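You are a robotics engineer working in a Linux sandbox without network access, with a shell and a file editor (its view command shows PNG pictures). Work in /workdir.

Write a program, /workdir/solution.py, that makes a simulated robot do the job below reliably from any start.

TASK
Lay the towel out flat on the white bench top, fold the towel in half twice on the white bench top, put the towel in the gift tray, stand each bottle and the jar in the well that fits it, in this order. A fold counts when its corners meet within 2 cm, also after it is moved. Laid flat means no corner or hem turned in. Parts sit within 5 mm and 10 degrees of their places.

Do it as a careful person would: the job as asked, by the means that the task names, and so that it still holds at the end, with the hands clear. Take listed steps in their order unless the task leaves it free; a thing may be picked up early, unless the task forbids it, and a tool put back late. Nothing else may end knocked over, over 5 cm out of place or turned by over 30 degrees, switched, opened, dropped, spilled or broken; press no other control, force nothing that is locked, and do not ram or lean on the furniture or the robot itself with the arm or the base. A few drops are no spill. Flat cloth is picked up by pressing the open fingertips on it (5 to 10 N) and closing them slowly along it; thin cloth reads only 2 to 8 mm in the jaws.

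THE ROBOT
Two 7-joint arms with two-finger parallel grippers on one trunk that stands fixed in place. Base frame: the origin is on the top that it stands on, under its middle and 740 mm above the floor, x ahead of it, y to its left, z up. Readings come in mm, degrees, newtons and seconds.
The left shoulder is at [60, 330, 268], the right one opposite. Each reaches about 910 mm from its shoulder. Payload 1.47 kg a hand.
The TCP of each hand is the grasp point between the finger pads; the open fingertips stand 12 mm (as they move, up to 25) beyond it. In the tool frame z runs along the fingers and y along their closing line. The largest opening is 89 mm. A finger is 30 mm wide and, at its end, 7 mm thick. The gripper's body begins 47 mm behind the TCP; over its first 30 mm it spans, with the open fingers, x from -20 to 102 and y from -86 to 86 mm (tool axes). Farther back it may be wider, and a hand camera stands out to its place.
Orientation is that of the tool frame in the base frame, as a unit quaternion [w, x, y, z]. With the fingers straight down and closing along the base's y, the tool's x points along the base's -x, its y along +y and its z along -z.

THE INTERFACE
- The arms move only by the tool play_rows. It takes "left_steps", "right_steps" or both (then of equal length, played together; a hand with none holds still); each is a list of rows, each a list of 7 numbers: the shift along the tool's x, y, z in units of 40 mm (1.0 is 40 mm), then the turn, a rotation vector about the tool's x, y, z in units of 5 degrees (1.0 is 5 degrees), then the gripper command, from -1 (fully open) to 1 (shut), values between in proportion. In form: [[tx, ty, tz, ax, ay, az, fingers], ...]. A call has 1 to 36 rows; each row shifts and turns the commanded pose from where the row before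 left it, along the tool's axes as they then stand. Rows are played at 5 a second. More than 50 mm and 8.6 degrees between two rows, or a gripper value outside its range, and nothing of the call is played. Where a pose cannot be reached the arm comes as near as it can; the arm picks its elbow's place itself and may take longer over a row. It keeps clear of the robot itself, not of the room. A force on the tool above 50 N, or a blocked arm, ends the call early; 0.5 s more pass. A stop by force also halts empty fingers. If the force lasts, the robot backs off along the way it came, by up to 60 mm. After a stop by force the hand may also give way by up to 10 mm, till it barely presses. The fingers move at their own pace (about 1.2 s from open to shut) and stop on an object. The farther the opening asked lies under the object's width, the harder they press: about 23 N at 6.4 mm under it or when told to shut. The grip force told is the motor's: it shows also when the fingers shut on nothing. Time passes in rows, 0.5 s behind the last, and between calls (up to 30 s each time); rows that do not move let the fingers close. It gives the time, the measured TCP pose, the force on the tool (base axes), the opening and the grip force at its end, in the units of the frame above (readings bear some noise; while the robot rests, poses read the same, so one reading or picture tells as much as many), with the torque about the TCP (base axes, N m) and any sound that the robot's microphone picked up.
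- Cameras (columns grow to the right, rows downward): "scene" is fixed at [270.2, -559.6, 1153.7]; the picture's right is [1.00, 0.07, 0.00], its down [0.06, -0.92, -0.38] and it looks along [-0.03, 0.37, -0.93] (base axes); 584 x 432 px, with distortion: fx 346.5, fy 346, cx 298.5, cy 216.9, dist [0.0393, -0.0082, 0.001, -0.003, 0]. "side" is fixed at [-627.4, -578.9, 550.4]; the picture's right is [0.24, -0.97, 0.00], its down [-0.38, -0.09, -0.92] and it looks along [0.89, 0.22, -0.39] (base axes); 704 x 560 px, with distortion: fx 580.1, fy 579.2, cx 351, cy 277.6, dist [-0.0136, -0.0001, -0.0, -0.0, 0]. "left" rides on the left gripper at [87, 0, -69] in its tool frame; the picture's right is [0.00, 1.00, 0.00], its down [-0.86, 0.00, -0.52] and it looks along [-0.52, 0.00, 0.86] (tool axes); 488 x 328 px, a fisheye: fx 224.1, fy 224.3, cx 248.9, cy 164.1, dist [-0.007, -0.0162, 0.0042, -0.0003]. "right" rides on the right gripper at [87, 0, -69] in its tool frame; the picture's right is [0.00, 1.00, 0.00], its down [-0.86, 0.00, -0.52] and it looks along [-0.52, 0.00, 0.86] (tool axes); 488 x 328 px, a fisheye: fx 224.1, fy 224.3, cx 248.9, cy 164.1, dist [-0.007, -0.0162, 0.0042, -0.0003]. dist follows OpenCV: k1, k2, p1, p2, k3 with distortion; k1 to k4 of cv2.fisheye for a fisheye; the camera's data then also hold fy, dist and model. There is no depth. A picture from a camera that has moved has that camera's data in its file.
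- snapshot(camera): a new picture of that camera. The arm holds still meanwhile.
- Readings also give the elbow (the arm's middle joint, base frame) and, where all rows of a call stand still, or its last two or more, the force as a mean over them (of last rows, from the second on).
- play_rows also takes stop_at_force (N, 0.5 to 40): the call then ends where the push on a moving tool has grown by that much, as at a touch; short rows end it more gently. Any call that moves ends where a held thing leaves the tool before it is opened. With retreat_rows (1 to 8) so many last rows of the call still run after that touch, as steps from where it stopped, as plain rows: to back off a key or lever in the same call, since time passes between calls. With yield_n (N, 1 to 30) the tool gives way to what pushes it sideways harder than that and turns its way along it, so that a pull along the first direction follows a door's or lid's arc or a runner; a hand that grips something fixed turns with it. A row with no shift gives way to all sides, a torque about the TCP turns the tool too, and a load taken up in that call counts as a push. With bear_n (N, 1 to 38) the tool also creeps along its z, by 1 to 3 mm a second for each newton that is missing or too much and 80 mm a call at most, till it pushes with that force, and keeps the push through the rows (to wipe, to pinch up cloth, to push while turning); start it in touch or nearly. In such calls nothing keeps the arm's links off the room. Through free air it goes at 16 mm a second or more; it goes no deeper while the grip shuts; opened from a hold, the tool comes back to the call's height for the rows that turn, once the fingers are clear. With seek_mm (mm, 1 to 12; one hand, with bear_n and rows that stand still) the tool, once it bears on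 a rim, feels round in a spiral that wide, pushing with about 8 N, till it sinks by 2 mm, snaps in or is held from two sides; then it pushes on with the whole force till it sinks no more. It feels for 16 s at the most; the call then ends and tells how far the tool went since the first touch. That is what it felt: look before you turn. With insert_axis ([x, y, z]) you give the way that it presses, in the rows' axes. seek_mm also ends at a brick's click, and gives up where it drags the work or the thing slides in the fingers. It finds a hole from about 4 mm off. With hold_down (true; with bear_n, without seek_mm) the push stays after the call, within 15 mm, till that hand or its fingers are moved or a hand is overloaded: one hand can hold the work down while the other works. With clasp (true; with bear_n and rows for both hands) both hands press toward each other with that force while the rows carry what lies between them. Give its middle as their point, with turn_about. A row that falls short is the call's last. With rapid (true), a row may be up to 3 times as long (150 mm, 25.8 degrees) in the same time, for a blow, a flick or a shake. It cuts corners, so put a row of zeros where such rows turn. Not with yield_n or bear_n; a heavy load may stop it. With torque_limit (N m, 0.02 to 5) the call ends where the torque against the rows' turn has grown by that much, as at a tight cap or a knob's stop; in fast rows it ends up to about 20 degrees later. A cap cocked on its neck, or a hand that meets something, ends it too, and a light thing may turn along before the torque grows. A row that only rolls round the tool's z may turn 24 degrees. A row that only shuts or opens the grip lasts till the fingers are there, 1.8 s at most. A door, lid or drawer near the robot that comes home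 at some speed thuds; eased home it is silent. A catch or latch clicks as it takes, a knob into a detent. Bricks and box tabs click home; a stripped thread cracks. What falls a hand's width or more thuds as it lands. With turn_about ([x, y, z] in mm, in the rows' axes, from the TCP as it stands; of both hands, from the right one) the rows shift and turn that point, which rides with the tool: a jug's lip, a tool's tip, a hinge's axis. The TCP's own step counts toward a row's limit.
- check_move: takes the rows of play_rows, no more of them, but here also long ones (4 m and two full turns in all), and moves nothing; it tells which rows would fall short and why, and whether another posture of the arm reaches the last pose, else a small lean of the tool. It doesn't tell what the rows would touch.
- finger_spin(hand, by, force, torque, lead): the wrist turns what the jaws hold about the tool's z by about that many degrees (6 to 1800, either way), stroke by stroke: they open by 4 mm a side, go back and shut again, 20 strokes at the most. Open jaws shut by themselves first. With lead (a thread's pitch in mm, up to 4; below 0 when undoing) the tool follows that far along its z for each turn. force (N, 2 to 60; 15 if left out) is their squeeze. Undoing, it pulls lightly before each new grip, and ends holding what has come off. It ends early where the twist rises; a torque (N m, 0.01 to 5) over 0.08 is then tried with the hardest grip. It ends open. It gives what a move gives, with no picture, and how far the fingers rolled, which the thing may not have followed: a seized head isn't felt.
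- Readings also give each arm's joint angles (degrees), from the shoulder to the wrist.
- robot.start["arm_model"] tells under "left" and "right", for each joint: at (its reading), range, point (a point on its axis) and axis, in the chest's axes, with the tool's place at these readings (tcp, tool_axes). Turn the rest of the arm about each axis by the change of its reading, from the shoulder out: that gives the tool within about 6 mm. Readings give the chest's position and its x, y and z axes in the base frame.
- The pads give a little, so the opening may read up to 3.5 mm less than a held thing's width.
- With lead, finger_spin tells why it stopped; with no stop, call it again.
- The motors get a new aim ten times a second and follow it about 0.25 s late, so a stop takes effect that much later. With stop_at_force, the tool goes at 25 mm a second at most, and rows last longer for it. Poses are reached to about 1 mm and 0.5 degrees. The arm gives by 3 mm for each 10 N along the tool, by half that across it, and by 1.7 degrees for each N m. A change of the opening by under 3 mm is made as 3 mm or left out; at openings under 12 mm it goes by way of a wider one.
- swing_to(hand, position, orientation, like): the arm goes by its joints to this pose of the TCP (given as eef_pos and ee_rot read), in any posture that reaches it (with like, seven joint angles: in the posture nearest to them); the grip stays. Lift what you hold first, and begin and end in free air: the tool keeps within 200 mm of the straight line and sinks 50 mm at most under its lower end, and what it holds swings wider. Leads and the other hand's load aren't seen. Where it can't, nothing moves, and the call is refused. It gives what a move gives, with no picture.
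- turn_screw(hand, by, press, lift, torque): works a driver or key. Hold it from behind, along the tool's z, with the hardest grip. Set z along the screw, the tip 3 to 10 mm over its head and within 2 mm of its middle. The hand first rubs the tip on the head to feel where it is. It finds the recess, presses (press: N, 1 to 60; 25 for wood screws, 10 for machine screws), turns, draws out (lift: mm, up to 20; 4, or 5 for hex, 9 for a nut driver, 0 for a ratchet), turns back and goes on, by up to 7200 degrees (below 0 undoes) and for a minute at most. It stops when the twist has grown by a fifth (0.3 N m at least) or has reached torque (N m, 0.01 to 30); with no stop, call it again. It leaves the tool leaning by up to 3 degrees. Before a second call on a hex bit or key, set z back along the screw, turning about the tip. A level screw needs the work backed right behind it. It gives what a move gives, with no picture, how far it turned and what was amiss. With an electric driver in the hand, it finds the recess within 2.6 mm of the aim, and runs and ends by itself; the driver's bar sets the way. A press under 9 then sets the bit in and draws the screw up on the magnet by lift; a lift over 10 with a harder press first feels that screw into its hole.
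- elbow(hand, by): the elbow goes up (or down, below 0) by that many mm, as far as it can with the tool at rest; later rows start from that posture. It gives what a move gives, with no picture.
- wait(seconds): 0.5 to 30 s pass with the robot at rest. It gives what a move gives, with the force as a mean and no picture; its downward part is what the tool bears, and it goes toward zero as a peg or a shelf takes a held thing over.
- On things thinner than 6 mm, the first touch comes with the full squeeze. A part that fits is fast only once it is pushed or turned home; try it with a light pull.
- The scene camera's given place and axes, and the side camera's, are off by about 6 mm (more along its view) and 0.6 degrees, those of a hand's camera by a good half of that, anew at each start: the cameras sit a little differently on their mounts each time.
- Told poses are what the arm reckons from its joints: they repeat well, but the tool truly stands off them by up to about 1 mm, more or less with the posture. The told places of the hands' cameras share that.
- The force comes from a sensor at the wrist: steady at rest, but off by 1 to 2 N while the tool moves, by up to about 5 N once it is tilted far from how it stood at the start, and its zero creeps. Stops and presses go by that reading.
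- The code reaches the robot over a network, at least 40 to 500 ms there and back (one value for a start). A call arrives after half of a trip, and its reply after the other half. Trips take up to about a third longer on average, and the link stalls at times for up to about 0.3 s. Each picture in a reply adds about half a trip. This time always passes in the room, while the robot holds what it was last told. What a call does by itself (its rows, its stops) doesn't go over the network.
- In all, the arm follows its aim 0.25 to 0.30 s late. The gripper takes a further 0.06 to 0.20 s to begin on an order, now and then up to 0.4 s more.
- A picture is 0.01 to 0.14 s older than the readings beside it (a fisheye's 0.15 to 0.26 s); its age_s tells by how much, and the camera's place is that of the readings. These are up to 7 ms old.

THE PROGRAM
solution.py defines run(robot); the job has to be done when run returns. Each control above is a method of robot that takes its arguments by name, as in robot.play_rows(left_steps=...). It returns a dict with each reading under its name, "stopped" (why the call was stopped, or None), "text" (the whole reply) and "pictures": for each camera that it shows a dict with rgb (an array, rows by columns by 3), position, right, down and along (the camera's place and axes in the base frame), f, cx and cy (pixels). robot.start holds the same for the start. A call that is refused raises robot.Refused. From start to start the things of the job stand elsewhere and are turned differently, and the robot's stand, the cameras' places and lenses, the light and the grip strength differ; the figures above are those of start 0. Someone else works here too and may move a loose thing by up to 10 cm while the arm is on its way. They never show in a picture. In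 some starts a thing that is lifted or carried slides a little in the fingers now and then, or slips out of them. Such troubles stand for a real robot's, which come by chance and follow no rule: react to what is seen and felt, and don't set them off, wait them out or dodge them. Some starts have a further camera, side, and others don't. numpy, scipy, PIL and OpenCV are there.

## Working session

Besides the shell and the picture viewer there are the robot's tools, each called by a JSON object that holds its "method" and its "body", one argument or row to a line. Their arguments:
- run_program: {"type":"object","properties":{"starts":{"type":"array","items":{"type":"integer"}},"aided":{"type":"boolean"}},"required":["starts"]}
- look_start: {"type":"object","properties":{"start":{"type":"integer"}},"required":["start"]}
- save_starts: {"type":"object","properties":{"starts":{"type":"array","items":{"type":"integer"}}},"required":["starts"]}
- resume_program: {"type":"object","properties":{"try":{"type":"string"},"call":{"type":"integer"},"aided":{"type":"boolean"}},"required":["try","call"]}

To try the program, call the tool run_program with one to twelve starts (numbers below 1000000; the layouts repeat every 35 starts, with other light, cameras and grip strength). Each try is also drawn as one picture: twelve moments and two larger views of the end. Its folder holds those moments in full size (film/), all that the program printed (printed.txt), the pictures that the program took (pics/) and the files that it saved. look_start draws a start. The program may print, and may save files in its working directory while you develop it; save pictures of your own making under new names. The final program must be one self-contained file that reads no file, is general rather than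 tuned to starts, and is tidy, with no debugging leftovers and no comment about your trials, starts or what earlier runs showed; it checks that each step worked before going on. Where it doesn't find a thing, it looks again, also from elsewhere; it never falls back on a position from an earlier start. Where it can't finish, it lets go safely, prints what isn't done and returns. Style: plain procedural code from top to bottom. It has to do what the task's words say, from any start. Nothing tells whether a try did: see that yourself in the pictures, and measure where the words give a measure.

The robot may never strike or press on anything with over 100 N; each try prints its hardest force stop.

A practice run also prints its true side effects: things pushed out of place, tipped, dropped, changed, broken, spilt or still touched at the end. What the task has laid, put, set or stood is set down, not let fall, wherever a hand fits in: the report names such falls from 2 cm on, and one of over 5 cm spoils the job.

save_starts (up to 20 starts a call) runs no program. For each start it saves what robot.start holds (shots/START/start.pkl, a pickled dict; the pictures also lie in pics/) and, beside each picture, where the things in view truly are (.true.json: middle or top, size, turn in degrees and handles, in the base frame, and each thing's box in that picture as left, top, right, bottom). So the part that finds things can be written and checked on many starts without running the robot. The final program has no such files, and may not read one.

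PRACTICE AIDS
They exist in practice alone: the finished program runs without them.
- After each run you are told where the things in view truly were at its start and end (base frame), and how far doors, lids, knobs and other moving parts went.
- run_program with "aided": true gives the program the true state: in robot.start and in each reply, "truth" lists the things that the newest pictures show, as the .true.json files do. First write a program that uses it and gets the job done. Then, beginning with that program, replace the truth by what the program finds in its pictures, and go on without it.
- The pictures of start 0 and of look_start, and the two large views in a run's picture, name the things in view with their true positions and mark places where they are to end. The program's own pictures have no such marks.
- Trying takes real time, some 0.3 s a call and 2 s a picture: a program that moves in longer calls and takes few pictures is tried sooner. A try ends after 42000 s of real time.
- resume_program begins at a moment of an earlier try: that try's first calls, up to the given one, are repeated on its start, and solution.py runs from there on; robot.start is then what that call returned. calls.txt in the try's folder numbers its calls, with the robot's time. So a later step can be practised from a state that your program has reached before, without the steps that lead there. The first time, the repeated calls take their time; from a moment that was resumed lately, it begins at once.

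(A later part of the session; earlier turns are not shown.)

View /workdir/view/a.png

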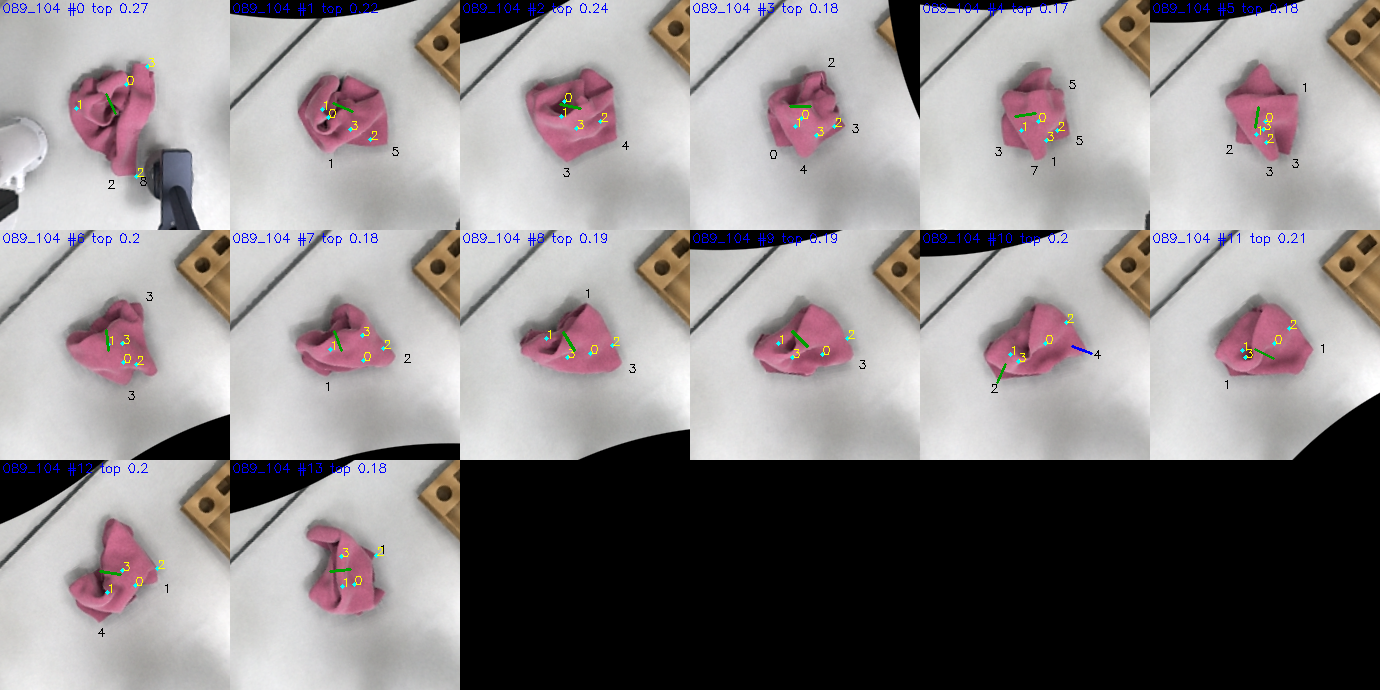

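```bash
cd /workdir; ls; wc -l src/*.py dev/* tools/*
```

```text
dev
pics
runs
shots
solution.py
src
start0
tools
view
     80 src/p0_head.py
    280 src/p1_motion.py
     91 src/p2_vision.py
    132 src/p3_towel_vision.py
    194 src/p4_things.py
    314 src/p5_flatten.py
    122 src/p6_fold.py
    211 src/p7_packet.py
    340 src/p8_containers.py
     43 src/p9_run.py
     17 dev/drop.py
     24 dev/e1.py
     21 dev/e10.py
      7 dev/e11.py
     15 dev/e12.py
     19 dev/e13.py
     22 dev/e14.py
     21 dev/e15.py
     19 dev/e16.py
     13 dev/e17.py
     23 dev/e18.py
     16 dev/e19.py
     39 dev/e2.py
     25 dev/e20.py
     17 dev/e21.py
      6 dev/e22.py
     21 dev/e23.py
     17 dev/e24.py
      7 dev/e25.py
     15 dev/e26.py
     17 dev/e27.py
     18 dev/e28.py
     21 dev/e29.py
     86 dev/e3.py
      9 dev/e30.py
     11 dev/e31.py
      4 dev/e32.py
      3 dev/e33.py
     10 dev/e34.py
     22 dev/e35.py
     54 dev/e36.py
     25 dev/e37.py
     36 dev/e38.py
      4 dev/e39.py
     22 dev/e4.py
     19 dev/e40.py
     16 dev/e5.py
     11 dev/e6.py
      9 dev/e7.py
     16 dev/e8.py
      7 dev/e9.py
     46 dev/f0.py
     58 dev/h0.py
    133 dev/hooks.py
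     81 dev/lib0.py
      6 dev/mk.sh
     82 dev/p6_twohand.py
    178 dev/p7_old.py
      5 dev/res.sh
      0 dev/src_077
      3 dev/var.sh
     17 dev/vis0.py
     14 tools/calls.py
     15 tools/common.py
     20 tools/crop1.py
      6 tools/crops.py
     19 tools/cv.py
     18 tools/elb.py
      3 tools/last.sh
     11 tools/mont.py
     44 tools/obsview.py
     29 tools/off.py
      9 tools/stag.py
     19 tools/summ.py
     11 tools/summ2.py
     16 tools/sweep.py
     11 tools/vplane.py
   3445 total
```

```bash
cd /workdir; cat src/p0_head.py src/p1_motion.py
```

```text
"""Lay a towel out flat, fold it twice, put it in the gift tray and stand two bottles and a jar in their wells.

Lengths are in mm and angles in degrees, in the base frame. A hand's pose is (x, y, z, yaw, pitch, roll): with pitch and
roll at zero the fingers point down and the tool's x, the side of its camera, points along yaw.
"""
import itertools

import cv2
import numpy as np
from scipy.ndimage import gaussian_filter1d, maximum_filter1d, median_filter
from scipy.optimize import least_squares
from scipy.spatial.transform import Rotation

HANDS = ("left", "right")
OTHER = {"left": "right", "right": "left"}
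SIDE = {"left": 1, "right": -1}
SHOULDER = {"left": np.array([60.0, 330.0, 268.0]), "right": np.array([60.0, -330.0, 268.0])}
CAMERA_ON_TOOL = np.array([87.0, 0.0, -69.0])
WIDEST = 88.8
# Balls (x, y, z, radius in the tool frame) that enclose the fingers, the body, the wrist and the camera.
HAND_BALLS = np.array([[0, 22, 0, 24], [0, -22, 0, 24], [0, 42, -60, 40], [0, -42, -60, 40], [0, 0, -115, 56],
                       [0, 0, -175, 52], [0, 0, -245, 62], [87, 0, -69, 33], [62, 0, -112, 25]], float)

BENCH_SIZE = (800.0, 1280.0)
BENCH_FROM_TRAY = (-40.0, 350.0)
END_WALL = -790.0       # across the bench, from its middle to the wall at its right end
TRAY_SHAPE = (350.0, 205.0, 1.0)
TRAY_HEIGHT, TRAY_FLOOR = 26.0, 5.0
TRAY_SIDE, RIM_INSIDE = 102.5, 96.5     # across the tray, from its middle to its rim's outer and inner faces
BAY_ALONG, BAY_END = -32.0, 105.0       # along the tray, from its middle to the towel bay's middle and far end
WELLS_ALONG, WELL_PLAY = 140.0, 2.0
# Shapes are (length, width, corner radius). The skirt is the cap's height and colour its colour; shade weighs red,
# green and blue so that the body stands out; grip is the height at which the TCP takes the container.
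CONTAINERS = {
    "conditioner bottle": {"body": (32, 32, 16), "cap": (24, 24, 12), "height": 88, "skirt": 16, "grip": 56,
                           "colour": "teal", "shade": (0.4, 0, -1.4)},
    "jar": {"body": (46, 46, 23), "cap": (46, 46, 23), "height": 46, "skirt": 12, "grip": 49,
            "colour": "teal", "shade": (0, 1, 0)},
    "shampoo bottle": {"body": (38, 26, 3), "cap": (36, 24, 9), "height": 102, "skirt": 18, "grip": 74,
                       "colour": "purple", "shade": (-1, 0, 0)}}
TOWEL_LONG, TOWEL_SHORT = 440.0, 272.0
TOWEL_DIAGONAL = float(np.hypot(TOWEL_LONG, TOWEL_SHORT))

# What the program knows so far: the robot, its newest readings, the openings asked for and the places found.
known = {}


class Trouble(Exception):
    """A step that cannot be done."""


# ---------------------------------------------------------------- plane geometry

def wrap(angle):
    return (angle + 180) % 360 - 180


def unit(v):
    return v / (np.linalg.norm(v) + 1e-9)


def heading(v):
    return float(np.degrees(np.arctan2(v[1], v[0])))


def direction(angle):
    return np.array([np.cos(np.radians(angle)), np.sin(np.radians(angle))])


def to_base(frame, along, across):
    """A point given in a frame (x, y, angle), in the base frame."""
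    return np.asarray(frame[:2]) + np.multiply.outer(along, direction(frame[2])) \
        + np.multiply.outer(across, direction(frame[2] + 90))


def to_frame(frame, points):
    d = np.asarray(points)[..., :2] - frame[:2]
    return d @ direction(frame[2]), d @ direction(frame[2] + 90)


# ---------------------------------------------------------------- moving the arms

def tool_axes(angles):
    yaw, pitch, roll = np.moveaxis(np.asarray(angles, float), -1, 0)
    return Rotation.from_euler("ZYX", np.stack([yaw, -pitch, roll + 180], -1), degrees=True).as_matrix()


def bearing(hand, point):
    return heading(np.asarray(point[:2]) - SHOULDER[hand][:2])


def unwound(hand, point, yaw):
    """The value of this yaw that the wrist reaches without passing its end stop."""
    return bearing(hand, point) + wrap(yaw - bearing(hand, point))


def pose_of(hand):
    reading = known["reading"]
    w, x, y, z = reading[hand + "_ee_rot"]
    yaw, pitch, roll = Rotation.from_quat([x, y, z, w]).as_euler("ZYX", degrees=True)
    point = reading[hand + "_eef_pos"]
    by_joints = bearing(hand, point) + SIDE[hand] * reading[hand + "_joint angles"][6]
    return np.array([*point, by_joints + wrap(yaw - by_joints), -pitch, wrap(roll - 180)])


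def gap_of(hand):
    return known["reading"][hand + "_finger_gap"]


def force_on(hand):
    reading = known["reading"]
    return np.array(reading.get(hand + "_mean force", reading[hand + "_contact_force"]))


def pose(point, z, yaw, pitch=0.0, roll=0.0):
    return np.array([point[0], point[1], z, yaw, pitch, roll], float)


def at_height(p, z):
    return np.array([p[0], p[1], z, *p[3:]])


def balls_at(poses):
    poses = np.atleast_2d(poses)
    return poses[:, None, :3] + np.einsum("nij,bj->nbi", tool_axes(poses[:, 3:]), HAND_BALLS[:, :3])


def arm_balls(hand, poses):
    """The centres of the hand's balls, followed by four along the forearm with the elbow up."""
    balls = balls_at(poses)
    wrist = balls[:, 6] - SHOULDER[hand]
    outward = wrist * [1, 1, 0] / np.linalg.norm(wrist[:, :2], axis=1, keepdims=True)
    wrist = wrist - 76 * outward
    length = np.linalg.norm(wrist, axis=1, keepdims=True)
    rise = np.arcsin(wrist[:, 2:] / length) + np.arccos(np.clip((length - 34670 / length) / 595, -1, 1))
    elbow = 298 * (np.cos(rise) * outward + np.sin(rise) * [0, 0, 1])
    forearm = SHOULDER[hand] + elbow[:, None] + np.linspace(0, 1, 4)[:, None] * (wrist - elbow)[:, None]
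    return np.concatenate([balls, forearm], axis=1)


def hand_clearance(left_poses, right_poses):
    radii = np.concatenate([HAND_BALLS[:, 3], np.full(4, 62.0)])
    apart = np.linalg.norm(arm_balls("left", left_poses)[:, :, None] - arm_balls("right", right_poses)[:, None], axis=-1)
    return (apart - radii[:, None] - radii).min()


def reach_margin(hand, poses):
    """How far these poses are inside the arm's reach and the wrist's range.

    Fingers that point away from the shoulder swing the elbow aside, and there is less room for that toward the mast.
    """
    poses = np.atleast_2d(poses)
    fingers = tool_axes(poses[:, 3:])[:, :, 2]
    flange = poses[:, :3] - 246.6 * fingers - SHOULDER[hand]
    along = (flange * fingers).sum(1)
    wrist = np.hypot(along, np.linalg.norm(flange - along[:, None] * fingers, axis=1) - 76)
    outward = np.degrees(np.arctan2(flange[:, 1], flange[:, 0]))
    away, aside = ((fingers[:, :2] * direction(outward + turn).T).sum(1) for turn in (0, -90 * SIDE[hand]))
    return min((645 - wrist).min(), 3 * (wrist - 134).min(), (np.hypot(flange[:, 0], flange[:, 1]) - 140).min(),
               3 * (168 - abs(poses[:, 3] - outward)).min(), 300 * (0.35 + np.clip(aside, 0, 0.3) - away).min())


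def wall_distance(points):
    """How far points are from the nearer of the walls behind the bench and at its right end, once these are known."""
    if "bench" not in known:
        return np.full(np.shape(points)[:-1], np.inf)
    along, across = to_frame(known["bench"], points)
    return np.minimum(BENCH_SIZE[0] / 2 - along, across - END_WALL)


def room_margin(hand, poses):
    """How far the hand stays from the mast, the two arms' columns and the walls, and the elbow from the walls."""
    arm, radii = arm_balls(hand, poses), HAND_BALLS[:, 3]
    balls, elbow = arm[:, :len(radii)], arm[:, len(radii)]
    margins = [np.hypot(balls[..., 0], balls[..., 1]) - 70 - radii, wall_distance(balls) - radii, wall_distance(elbow) - 90]
    for column in HANDS:
        thickness = np.where(balls[..., 2] < 130, 65, 75 if column == hand else 115)
        margins.append(np.linalg.norm(balls[..., :2] - SHOULDER[column][:2], axis=-1) - thickness - radii)
    return min(margin.min() for margin in margins)


def in_rows(ways, step=45.0, turn=8.0):
    """Cut each hand's list of poses into rows of limited length; the hands pass their poses together."""
    count = max(len(way) for way in ways.values())
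    ways = {hand: list(way) + [way[-1]] * (count - len(way)) for hand, way in ways.items()}
    rows = {hand: [] for hand in ways}
    for k in range(1, count):
        legs = {hand: way[k] - way[k - 1] for hand, way in ways.items()}
        n = max(int(np.ceil(max(np.linalg.norm(leg[:3]) / step, np.linalg.norm(leg[3:]) / turn, 1)))
                for leg in legs.values())
        for hand, leg in legs.items():
            rows[hand] += [ways[hand][k - 1] + leg * (i + 1) / n for i in range(n)]
    return {hand: np.array(r) for hand, r in rows.items()}


def with_start(start, ways):
    return {hand: [start[hand], *way] for hand, way in ways.items()}


def way_margin(ways):
    """The least margin along planned ways: to the limits of reach, to the room and to the other hand, parked or not."""
    rows = in_rows({hand: [way[0], *way] for hand, way in ways.items()}, 60, 15)
    margin = min(min(reach_margin(hand, r), room_margin(hand, r)) for hand, r in rows.items())
    return min(margin, hand_clearance(*(rows[hand] if hand in rows else parked(hand) for hand in HANDS)) - 15)


def as_steps(hand, poses, gaps):
    poses = np.vstack([pose_of(hand), poses])
    axes = tool_axes(poses[:, 3:])
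    shifts = np.einsum("nji,nj->ni", axes[:-1], np.diff(poses[:, :3], axis=0)) / 40
    turns = Rotation.from_matrix(axes[:-1].transpose(0, 2, 1) @ axes[1:]).as_rotvec(degrees=True) / 5
    return np.column_stack([shifts, turns, np.clip(1 - 2 * np.asarray(gaps) / WIDEST, -1, 1)]).tolist()


def reachable(hand, poses):
    """Whether the robot itself finds that the hand can go through these poses from where it is."""
    rows = in_rows({hand: [pose_of(hand), *poses]}, 200, 40)[hand]
    steps = as_steps(hand, rows, np.full(len(rows), known["gap"][hand]))
    return "every row is in reach" in known["robot"].check_move(**{hand + "_steps": steps})["text"]


def play(rows, gaps=None, **options):
    """Play up to 36 poses for each hand, with an opening for each. Returns why it stopped early, or None."""
    count = len(next(iter(rows.values())))
    left, right = (rows.get(hand, pose_of(hand)) for hand in HANDS)
    if hand_clearance(left, right) < min(5, hand_clearance(pose_of("left"), pose_of("right")) - 2):
        raise Trouble("the hands would meet")
    gaps = {hand: np.broadcast_to((gaps or {}).get(hand, known["gap"][hand]), count) for hand in rows}
    steps = {hand + "_steps": as_steps(hand, rows[hand], gaps[hand]) for hand in rows}
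    known["reading"] = known["robot"].play_rows(**steps, **options)
    known["gap"].update({hand: g[-1] for hand, g in gaps.items()})
    fell_short = "out of reach" in known["reading"]["text"]
    return known["reading"]["stopped"] or ("a pose was out of reach" if fell_short else None)


def let_slip(stopped):
    return stopped is not None and "left the tool" in stopped


def elbow_swing(hand, rows):
    """For an arm that stands by a wall, how much turning has moved its elbow by each of these rows."""
    poses = np.vstack([pose_of(hand), rows])
    turning = abs(np.diff(poses[:, 3])) + abs(np.diff([bearing(hand, p) for p in poses]))
    return np.cumsum(turning) * (wall_distance(SHOULDER[hand]) < 380)


def keep_elbow_in(hand):
    """Raise an elbow that has swung out toward a wall."""
    plain = arm_balls(hand, pose_of(hand))[0, len(HAND_BALLS)]
    if wall_distance(known["reading"][hand + "_elbow"]) < min(150, wall_distance(plain) - 20):
        known["reading"] = known["robot"].elbow(hand=hand, by=200)


def move(ways, gaps=None, step=45.0, **options):
    """Move each hand in straight lines through its list of poses. Returns why it stopped early, or None."""
    rows = in_rows({hand: [pose_of(hand), *way] for hand, way in ways.items()}, step)
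    while len(next(iter(rows.values()))):
        swings = {hand: elbow_swing(hand, r[:36]) for hand, r in rows.items()}
        count = max(1, min((swing < 60).sum() for swing in swings.values()))
        stopped = play({hand: r[:count] for hand, r in rows.items()}, gaps, **options)
        if stopped:
            return stopped
        for hand in rows:
            if swings[hand][count - 1] > 15:
                keep_elbow_in(hand)
        rows = {hand: r[count:] for hand, r in rows.items()}
    return None


def go(ways, gaps=None, step=45.0):
    """Move through free air to the end, even if the fingers feel something leave them."""
    stopped = move(ways, gaps, step)
    for _ in range(3):
        if let_slip(stopped):
            stopped = move({hand: rest_of(way, pose_of(hand)) for hand, way in ways.items()}, gaps, step)
    if stopped:
        raise Trouble("an arm was stopped: " + stopped)


def rest_of(way, now):
    """The poses of a way that still lie ahead."""
    for k in range(1, len(way)):
        a, b = way[k - 1][:3], way[k][:3]
        if np.linalg.norm(now[:3] - a) + np.linalg.norm(b - now[:3]) < np.linalg.norm(b - a) + 3:
            return way[k:]
    return way


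def set_fingers(gaps, rows=3):
    play({hand: np.tile(pose_of(hand), (rows, 1)) for hand in gaps},
         {hand: np.linspace(known["gap"][hand], gap, rows + 1)[1:] for hand, gap in gaps.items()})


def off_the_wall(p):
    """A pose, moved toward the bench's front if the hand would be too near to the wall behind it."""
    if "bench" not in known:
        return p
    excess = (to_frame(known["bench"], balls_at(p))[0] + HAND_BALLS[:, 3]).max() - BENCH_SIZE[0] / 2
    return pose(p[:2] - max(excess, 0) * direction(known["bench"][2]), *p[2:])


def way_between(hand, start, goal, height):
    """Up to a safe height, across, clear of the arm's own column and of the wall, and down to the goal."""
    if np.allclose(start, goal, atol=3):
        return [goal]
    column = SHOULDER[hand][:2]
    first, last = at_height(start, max(start[2], height)), at_height(goal, max(goal[2], height))
    middle = (first + last) / 2
    least = min(300, (np.linalg.norm(first[:2] - column) + np.linalg.norm(last[:2] - column)) / 2 + 40)
    if np.linalg.norm(middle[:2] - column) < least - 45:
        middle[:2] = column + least * direction((bearing(hand, first) + bearing(hand, last)) / 2)
    straight = [*np.linspace(first, middle, 5)[1:], *np.linspace(middle, last, 5)[1:-1]]
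    bent = [off_the_wall(p) for p in straight]
    return [first, *([middle] if np.allclose(straight, bent) else bent), last, goal]


def parked(hand):
    """A pose as far out to the hand's own side as the walls allow, or close in while these are not known."""
    if hand not in known["places"]:
        poses = [pose(SHOULDER[hand][:2] + radius * direction(turn * SIDE[hand]), 380, yaw * SIDE[hand])
                 for turn, radius, yaw in ((45, 290, 0), (20, 260, -20), (0, 215, -75), (-25, 230, -75))]
        if "bench" not in known:
            return poses[-1]
        known["places"][hand] = max(poses, key=lambda p: min(room_margin(hand, p), 15))
    return known["places"][hand]


def unwind(hand):
    """Bring an empty arm whose first and third joints have wound up against each other back to its plain posture."""
    if abs(known["reading"][hand + "_joint angles"][2]) < 30:
        return
    if pose_of(hand)[2] < 220:
        go({hand: [at_height(pose_of(hand), 230)]})
    reading, here = known["reading"], pose_of(hand)
    joints, outward = reading[hand + "_joint angles"], bearing(hand, here)
    plain = [-SIDE[hand] * outward, joints[1] * np.cos(np.radians(joints[2])), 0, joints[3], 0, joints[5],
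             SIDE[hand] * (here[3] - outward)]
    try:
        known["reading"] = known["robot"].swing_to(hand=hand, position=list(reading[hand + "_eef_pos"]),
                                                   orientation=list(reading[hand + "_ee_rot"]), like=list(map(float, plain)))
    except known["robot"].Refused:
        pass


def travel(goals, gaps=None, height=170.0):
    """Bring the hands to their goals, or else aside, over everything on the bench and clear of each other."""
    start = {hand: pose_of(hand) for hand in HANDS}
    end = {hand: goals.get(hand, parked(hand)) for hand in HANDS}
    stops = [dict(zip(HANDS, pair)) for pair in itertools.product(*((end[h], parked(h), start[h]) for h in HANDS))]
    needed = min(15, *(hand_clearance(stop["left"], stop["right"]) - 1 for stop in (start, end)))
    best = (-np.inf, None)
    for between in itertools.chain(*(itertools.permutations(stops[1:-1], n) for n in range(3))):
        route = [start, *between, end]
        legs = [{hand: way_between(hand, a[hand], b[hand], height) for hand in HANDS} for a, b in zip(route, route[1:])]
        best = max(best, (min(hand_clearance(*in_rows(with_start(a, leg)).values()) for a, leg in zip(route, legs)), legs),
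                   key=lambda entry: entry[0])
        if best[0] >= needed:
            break
    for leg in best[1]:
        go(leg, gaps)
```

```bash
cd /workdir; cat src/p5_flatten.py
```

```text
# ---------------------------------------------------------------- laying the towel flat

TOUCH_Z = 28.0      # height of the TCP when the shut fingertips rest on one layer of cloth
TIP_INSET = 16.0    # how far inside a corner the middle of the jaws is set
PINCH_GAP = 46.0


def bench_margin(points, from_columns=200):
    """How far these points are inside the free part of the bench: left of the tray and away from the arms' columns."""
    along, across = to_frame(known["bench"], points)
    columns = [np.linalg.norm(points - SHOULDER[hand][:2], axis=-1).min() - from_columns for hand in HANDS]
    return min((BENCH_SIZE[0] / 2 - abs(along)).min(), (BENCH_SIZE[1] / 2 - abs(across)).min(), *columns,
               (to_frame(known["tray"], points)[1] - TRAY_SIDE).min(), np.linalg.norm(points, axis=-1).min() - 150)


def outline_of(frame, width, depth):
    """The corners of a cloth in a frame: far left, far right, near left, near right."""
    return to_base(frame, np.array([1, 1, -1, -1]) * depth / 2, np.array([1, -1, 1, -1]) * width / 2)


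def place_for(width, depth):
    """A frame for a cloth of this size, with room round it and each half within one hand's reach."""
    if (width, depth) not in known["places"]:
        best = (-np.inf, None)
        for x, y, angle in itertools.product(range(340, 501, 20), range(-100, 301, 20), range(-45, 46, 15)):
            frame = np.array([x, y, angle], float)
            corners = outline_of(frame, width, depth)
            margin = bench_margin(corners) - 20
            for hand, own in (("left", corners[0::2]), ("right", corners[1::2])):
                radii = np.linalg.norm(own - SHOULDER[hand][:2], axis=1)
                margin = min(margin, 690 - radii.max())
            margin = min(margin, BENCH_SIZE[0] / 2 - 60 - to_frame(known["bench"], corners)[0].max())
            score = min(margin, 40) - 0.3 * abs(angle) - 0.05 * np.hypot(x - 410, y)
            best = max(best, (score, frame), key=lambda entry: entry[0])
        known["places"][width, depth] = best[1]
    return known["places"][width, depth]


def pinch(grips, gap=PINCH_GAP, force=7):
    """Press the open fingertips on the cloth at these poses and close them slowly. True if each hand has cloth."""
    travel({hand: at_height(p, 130) for hand, p in grips.items()}, {hand: gap for hand in grips}, 130)
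    go({hand: [at_height(p, 60)] for hand, p in grips.items()})
    move({hand: [p] for hand, p in grips.items()}, step=14)
    openings = np.concatenate([np.full(4, gap), np.linspace(gap, 0, 10), np.zeros(2)])
    for _ in range(3):
        stopped = play({hand: np.tile(pose_of(hand), (len(openings), 1)) for hand in grips},
                       {hand: openings for hand in grips}, bear_n=force)
        if not let_slip(stopped):
            break
        openings = np.concatenate([np.linspace(max(gap_of(hand) for hand in grips), 0, 8), np.zeros(2)])
    go({hand: [at_height(pose_of(hand), pose_of(hand)[2] + 25)] for hand in grips})
    return holding(grips)


def holding(hands):
    return all(gap_of(hand) > 1.2 for hand in hands)


def let_go(hands, gap=PINCH_GAP):
    """Open the fingers where they are and lift them clear."""
    set_fingers({hand: gap for hand in hands}, 4)
    go({hand: [at_height(pose_of(hand), pose_of(hand)[2] + 30), at_height(pose_of(hand), 150)] for hand in hands})


def put_down(hands):
    """Lower whatever cloth the hands still have onto the bench and let it go."""
    if any(holding([hand]) for hand in hands):
        go({hand: [at_height(pose_of(hand), 100)] for hand in hands})
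        move({hand: [at_height(pose_of(hand), TOUCH_Z + 8)] for hand in hands}, step=12, stop_at_force=5)
    let_go(hands)


def tip_grips(hand, corner):
    """The two poses that take a corner with one finger on the bench before its tip and one on the cloth."""
    point = corner["tip"] + TIP_INSET * direction(corner["inward"])
    return [pose(point, TOUCH_Z + 5, unwound(hand, point, corner["inward"] + turn)) for turn in (90, -90)]


def grip_margin(hand, grip):
    over_tray = to_frame(known["tray"], grip)[1] - TRAY_SIDE - 30
    return min(way_margin({hand: [grip, at_height(grip, 130)]}), over_tray)


def slant(depth, lead):
    """(distance left to go, height) along the way down that draws a hanging cloth of this depth out on the bench.

    The slant is flatter by lead where the cloth first touches down, which keeps its lower end from turning under.
    """
    low = TOUCH_Z + 5
    return [(depth + 10 + lead, depth + 40), (0.65 * depth, low + 0.62 * depth), (25, low + 12), (0, low)]


def plan_one_hand(corner):
    """The best way for one hand to hang the towel from this corner and draw it out across the bench."""
    frame = place_for(540, 200)
    plans = []
    for hand, lead, end, shift in itertools.product(HANDS, (110, 55, 0, -60), (270, 230, 190), (0, -40)):
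        line = [(to_base(frame, shift, SIDE[hand] * (back - end)), z) for back, z in slant(TOWEL_DIAGONAL + 10, lead)]
        for grip in tip_grips(hand, corner):
            yaw = unwound(hand, line[-1][0], frame[2] + 90 * SIDE[hand] + wrap(grip[3] - corner["inward"]))
            way = [at_height(grip, 200)] + [pose(point, z, yaw) for point, z in line]
            margin = min(grip_margin(hand, grip), way_margin({hand: way}), bench_margin(line[0][0]) - 30)
            score = 10 * min(margin, 5) + lead / 2 + end / 2 + shift / 4 - abs(yaw - grip[3]) / 10
            plans.append((score, margin, hand, grip, way))
    return max(plans, key=lambda plan: plan[0])[1:]


def spread_with_one_hand(hand, grip, way):
    """Hang the towel from one point and draw it out. Returns where it lies then, if it was held to the end."""
    if not pinch({hand: grip}):
        return let_go([hand])
    go({hand: way[:2]})
    shake = [at_height(way[1], way[1][2] - drop) for drop in (45, 90, 45, 0, 45, 90, 45, 0, 0, 0, 0)]
    go({hand: shake}, step=49)
    go({hand: way[2:]}, step=35)
    kept = holding([hand])
    let_go([hand])
    if kept:
        drawn = way[-1][:2] - way[1][:2]
        return {"centre": way[-1][:2] - 230 * unit(drawn), "axis": heading(drawn), "held": [way[-1][:2]], "span": 0}


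def side_by_side(frame, along, span, z, yaws):
    """Poses of both hands, span apart across a frame."""
    return {hand: pose(to_base(frame, along, SIDE[hand] * span / 2), z, frame[2] + yaws[hand]) for hand in HANDS}


def joined(steps):
    return {hand: [step[hand] for step in steps] for hand in steps[0]}


def laying_way(frame, span, depth, trail, yaws, lead):
    """Both hands come down at a slant, so that the hanging cloth is drawn out toward the side trail of them."""
    return joined([side_by_side(frame, trail * (back + 11 - depth / 2), span, z, yaws) for back, z in slant(depth, lead)])


def plan_laying(span, size, trail, yaws):
    """The frame and the way that lay a hanging cloth of this size (width, depth) with the longest lead."""
    plans = []
    for side, lead, shift in itertools.product((trail, -trail), range(90, -150, -30), range(-60, 81, 20)):
        frame = place_for(*size).copy()
        frame[:2] = to_base(frame, shift, 0)
        way = laying_way(frame, span, size[1], side, yaws, lead)
        margin = min(way_margin(way), bench_margin(outline_of(frame, *size)) - 25)
        plans.append((10 * min(margin, 0) + lead - abs(shift) / 4 + 100 * (side == trail), frame, way))
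    return max(plans, key=lambda plan: plan[0])[1:]


def plan_two_hands(a, b):
    """The best way for two hands to take these corners and hold them up side by side, or None."""
    frame = place_for(TOWEL_LONG, TOWEL_SHORT)
    plans = []
    for corners in ({"left": a, "right": b}, {"left": b, "right": a}):
        line = heading(corners["left"]["tip"] - corners["right"]["tip"])
        if abs(wrap(line - 90)) > 105:
            continue
        turn = wrap(frame[2] + 90 - line)
        leans = {hand: wrap(corners[hand]["inward"] - line - 90 - 90 * SIDE[hand]) for hand in HANDS}
        for pair in itertools.product(*(tip_grips(hand, corners[hand]) for hand in HANDS)):
            grips = dict(zip(HANDS, pair))
            span = np.linalg.norm(pair[0][:2] - pair[1][:2])
            middle = (pair[0][:2] + pair[1][:2]) / 2
            yaws = {hand: grips[hand][3] + turn - frame[2] + np.clip(leans[hand], -45, 45) - leans[hand]
                    for hand in HANDS}
            steps = []
            for part in (0.25, 0.5, 0.75, 1):
                here = np.array([*(middle + part * (to_base(frame, -100, 0) - middle)), line - 90 + part * turn])
                steps.append(side_by_side(here, 0, span - 10, 30 + 460 * min(1, 0.15 + part), yaws))
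                for hand in HANDS:
                    steps[-1][hand][3] = grips[hand][3] + part * (frame[2] + yaws[hand] - grips[hand][3])
            lift = joined(steps)
            margin = min(way_margin({hand: [grips[hand], *lift[hand]] for hand in HANDS}),
                         *(grip_margin(hand, grips[hand]) for hand in HANDS))
            laid = max(way_margin(laying_way(frame, 410, TOWEL_SHORT, trail, yaws, 0)) for trail in (1, -1))
            trail = 1 if leans["left"] > leans["right"] else -1
            plans.append((min(margin, 25) + min(laid, 25) - abs(turn) / 20, margin, grips, lift, yaws, trail))
    best = max(plans, key=lambda plan: plan[0], default=None)
    return best[2:] if best and best[1] > 0 else None


def pull_taut(frame, along, z, yaws):
    """Move the hands apart until the cloth between them is taut. Returns how far apart they are then."""
    def tension():
        return (force_on("right") - force_on("left"))[:2] @ direction(frame[2] + 90) / 2

    known["reading"] = known["robot"].wait(seconds=0.5)
    slack = tension()
    for _ in range(4):
        stopped = move(joined([side_by_side(frame, along, 505, z, yaws)]), step=10, stop_at_force=2.0)
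        known["reading"] = known["robot"].wait(seconds=0.5)
        if not stopped or not holding(HANDS) or tension() - slack > 0.7:
            break
    span = np.linalg.norm(pose_of("left")[:2] - pose_of("right")[:2])
    return span - 4 - 4 * max(tension() - slack, 0)


def spread_with_two_hands(grips, lift, yaws, trail):
    """Hang the towel taut between two points and lay it down. Returns where it lies, if it was held to the end."""
    if not pinch(grips):
        return put_down(HANDS)
    go(lift)
    span = pull_taut(place_for(TOWEL_LONG, TOWEL_SHORT), -100, lift["left"][-1][2], yaws) if holding(HANDS) else 0
    if not holding(HANDS):
        return put_down(HANDS)
    size = (TOWEL_SHORT, TOWEL_LONG) if span < 320 else (TOWEL_LONG, TOWEL_SHORT) if span < 440 else (TOWEL_DIAGONAL, 225)
    frame, way = plan_laying(span, size, trail, yaws)
    go({hand: way[hand][:1] * 6 for hand in HANDS}, step=30)
    go(way, step=30)
    kept = holding(HANDS)
    let_go(HANDS)
    if kept:
        return {"centre": frame[:2], "axis": frame[2] + (90 if span > 320 else 0),
                "held": [way[hand][-1][:2] for hand in HANDS], "span": span}


def edge_between(a, b):
    """'long' or 'short' if two corners look like the ends of that edge of the towel, else None."""
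    gap = b["tip"] - a["tip"]
    length = np.linalg.norm(gap)
    aims = [max((way @ unit(gap) * sign, run) for run, way in corner["edges"]) for corner, sign in ((a, 1), (b, -1))]
    aligned = [cosine > 0.96 for cosine, _ in aims]
    seen = sum(run for cosine, run in aims if cosine > 0.96)
    if all(aligned) or seen > 0.55 * length:
        if TOWEL_SHORT + 35 < length < TOWEL_LONG + 25:
            return "long"
        if abs(length - TOWEL_SHORT) < 35:
            return "short"
    return None


def ranked_pairs(corners, last):
    """Pairs of corners, the most promising first."""
    pairs = []
    for a, b in itertools.combinations(corners, 2):
        edge = edge_between(a, b)
        length = np.linalg.norm(a["tip"] - b["tip"])
        worth = {"long": 3.0, "short": 1.2, None: 0.2 if length > TOWEL_LONG + 25 else 0.5 + length / 600}[edge]
        if last and last["span"] and a["held"] and b["held"]:
            worth *= 0.05
        elif last and last["span"] > TOWEL_LONG and not a["held"] and not b["held"]:
            worth *= 0.2
        pairs.append((worth * a["trust"] * b["trust"], a, b))
    return sorted(pairs, key=lambda pair: -pair[0])


def flat_corners(towel):
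    """The four corners, in order round the outline, if the towel lies flat with nothing turned in; else None."""
    corners = [corner for corner in corners_of(towel) if abs(corner["angle"] - 90) < 25]
    if len(corners) != 4 or not towel["whole"]:
        return None
    tips = np.array([corner["tip"] for corner in corners])
    sides = np.linalg.norm(np.roll(tips, -1, 0) - tips, axis=1)
    wanted = np.roll([TOWEL_LONG, TOWEL_SHORT] * 2, int(sides[0] < sides[1]))
    shape = tips.astype(np.float32)
    astray = max(abs(cv2.pointPolygonTest(shape, tuple(point), True)) for point in towel["outline"][::5])
    flat = abs(sides / wanted - 1).max() < 0.05 and astray < 12 and towel["area"] > 0.95 * TOWEL_LONG * TOWEL_SHORT
    return corners if flat else None


def fetch(towel, attempt):
    """Lift a towel whose corners cannot be taken, as in the tray, by any part and heap it on the free bench."""
    outline, goal = towel["outline"], place_for(TOWEL_LONG, TOWEL_SHORT)
    inside = towel["centre"] + np.concatenate([part * (outline[::40] - towel["centre"]) for part in (0.3, 0.6, 0.85)])
    options = []
    for hand, point in itertools.product(HANDS, inside):
        along, across = to_frame(known["tray"], point)
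        off_rim = max(abs(along - BAY_ALONG) - (BAY_END - BAY_ALONG), abs(across) - RIM_INSIDE)
        grip = pose(point, TOUCH_Z + 15, bearing(hand, point) + wrap(37 * attempt) / 3)
        heap = to_base(goal, -40, 100 * SIDE[hand])
        way = [at_height(grip, 420), pose(heap, 420, grip[3]), pose(heap, 90, grip[3])]
        margin = min(way_margin({hand: [grip, *way]}), abs(off_rim) - 40 - 60 * (along > BAY_END and abs(across) < TRAY_SIDE))
        options.append((min(margin, 20) - np.linalg.norm(point - towel["centre"]) / 20, margin, hand, grip, way))
    _, margin, hand, grip, way = max(options, key=lambda option: option[0])
    if margin < -15:
        raise Trouble("no part of the towel is within reach")
    if pinch({hand: grip}, 56):
        go({hand: way}, step=35)
    let_go([hand])


def spread_once(towel, last, attempt):
    """Take the best two corners, or else the best one, and spread the towel from them."""
    corners = corners_of(towel)
    for corner in corners:
        corner["held"] = bool(last) and any(np.linalg.norm(corner["tip"] - p) < 50 for p in last["held"])
        corner["trust"] = max(corner["likeness"], 0.35 * (corner["held"] and corner["angle"] < 135))
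    for worth, a, b in ranked_pairs(corners, last)[:6]:
        plan = plan_two_hands(a, b) if worth > 0.06 else None
        if plan:
            return spread_with_two_hands(*plan)
    for corner in corners:
        corner["worth"] = corner["likeness"] * (0.3 if corner["held"] else 1) + (150 - corner["angle"]) / 600
    middle = {"tip": towel["centre"], "inward": 37.0 * attempt, "worth": 0}
    for corner in sorted(corners + [middle], key=lambda c: -c["worth"]):
        margin, *plan = plan_one_hand(corner)
        if margin > 0:
            return spread_with_one_hand(*plan)
    return fetch(towel, attempt)


def lay_flat():
    """Spread the towel until it lies flat where both hands can fold it. Returns the plan for that fold."""
    last = None
    for attempt in range(14):
        towel = look_at_towel(last["centre"], last["axis"]) if last else look_at_towel()
        if flat_corners(towel) and plan_first_fold(towel["outline"]):
            outline = measure_towel(towel)
            plan = None if outline is None else plan_first_fold(outline)
            if plan:
                return plan
            last = None
        else:
            last = spread_once(towel, last, attempt)
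    raise Trouble("the towel would not lie flat")
```

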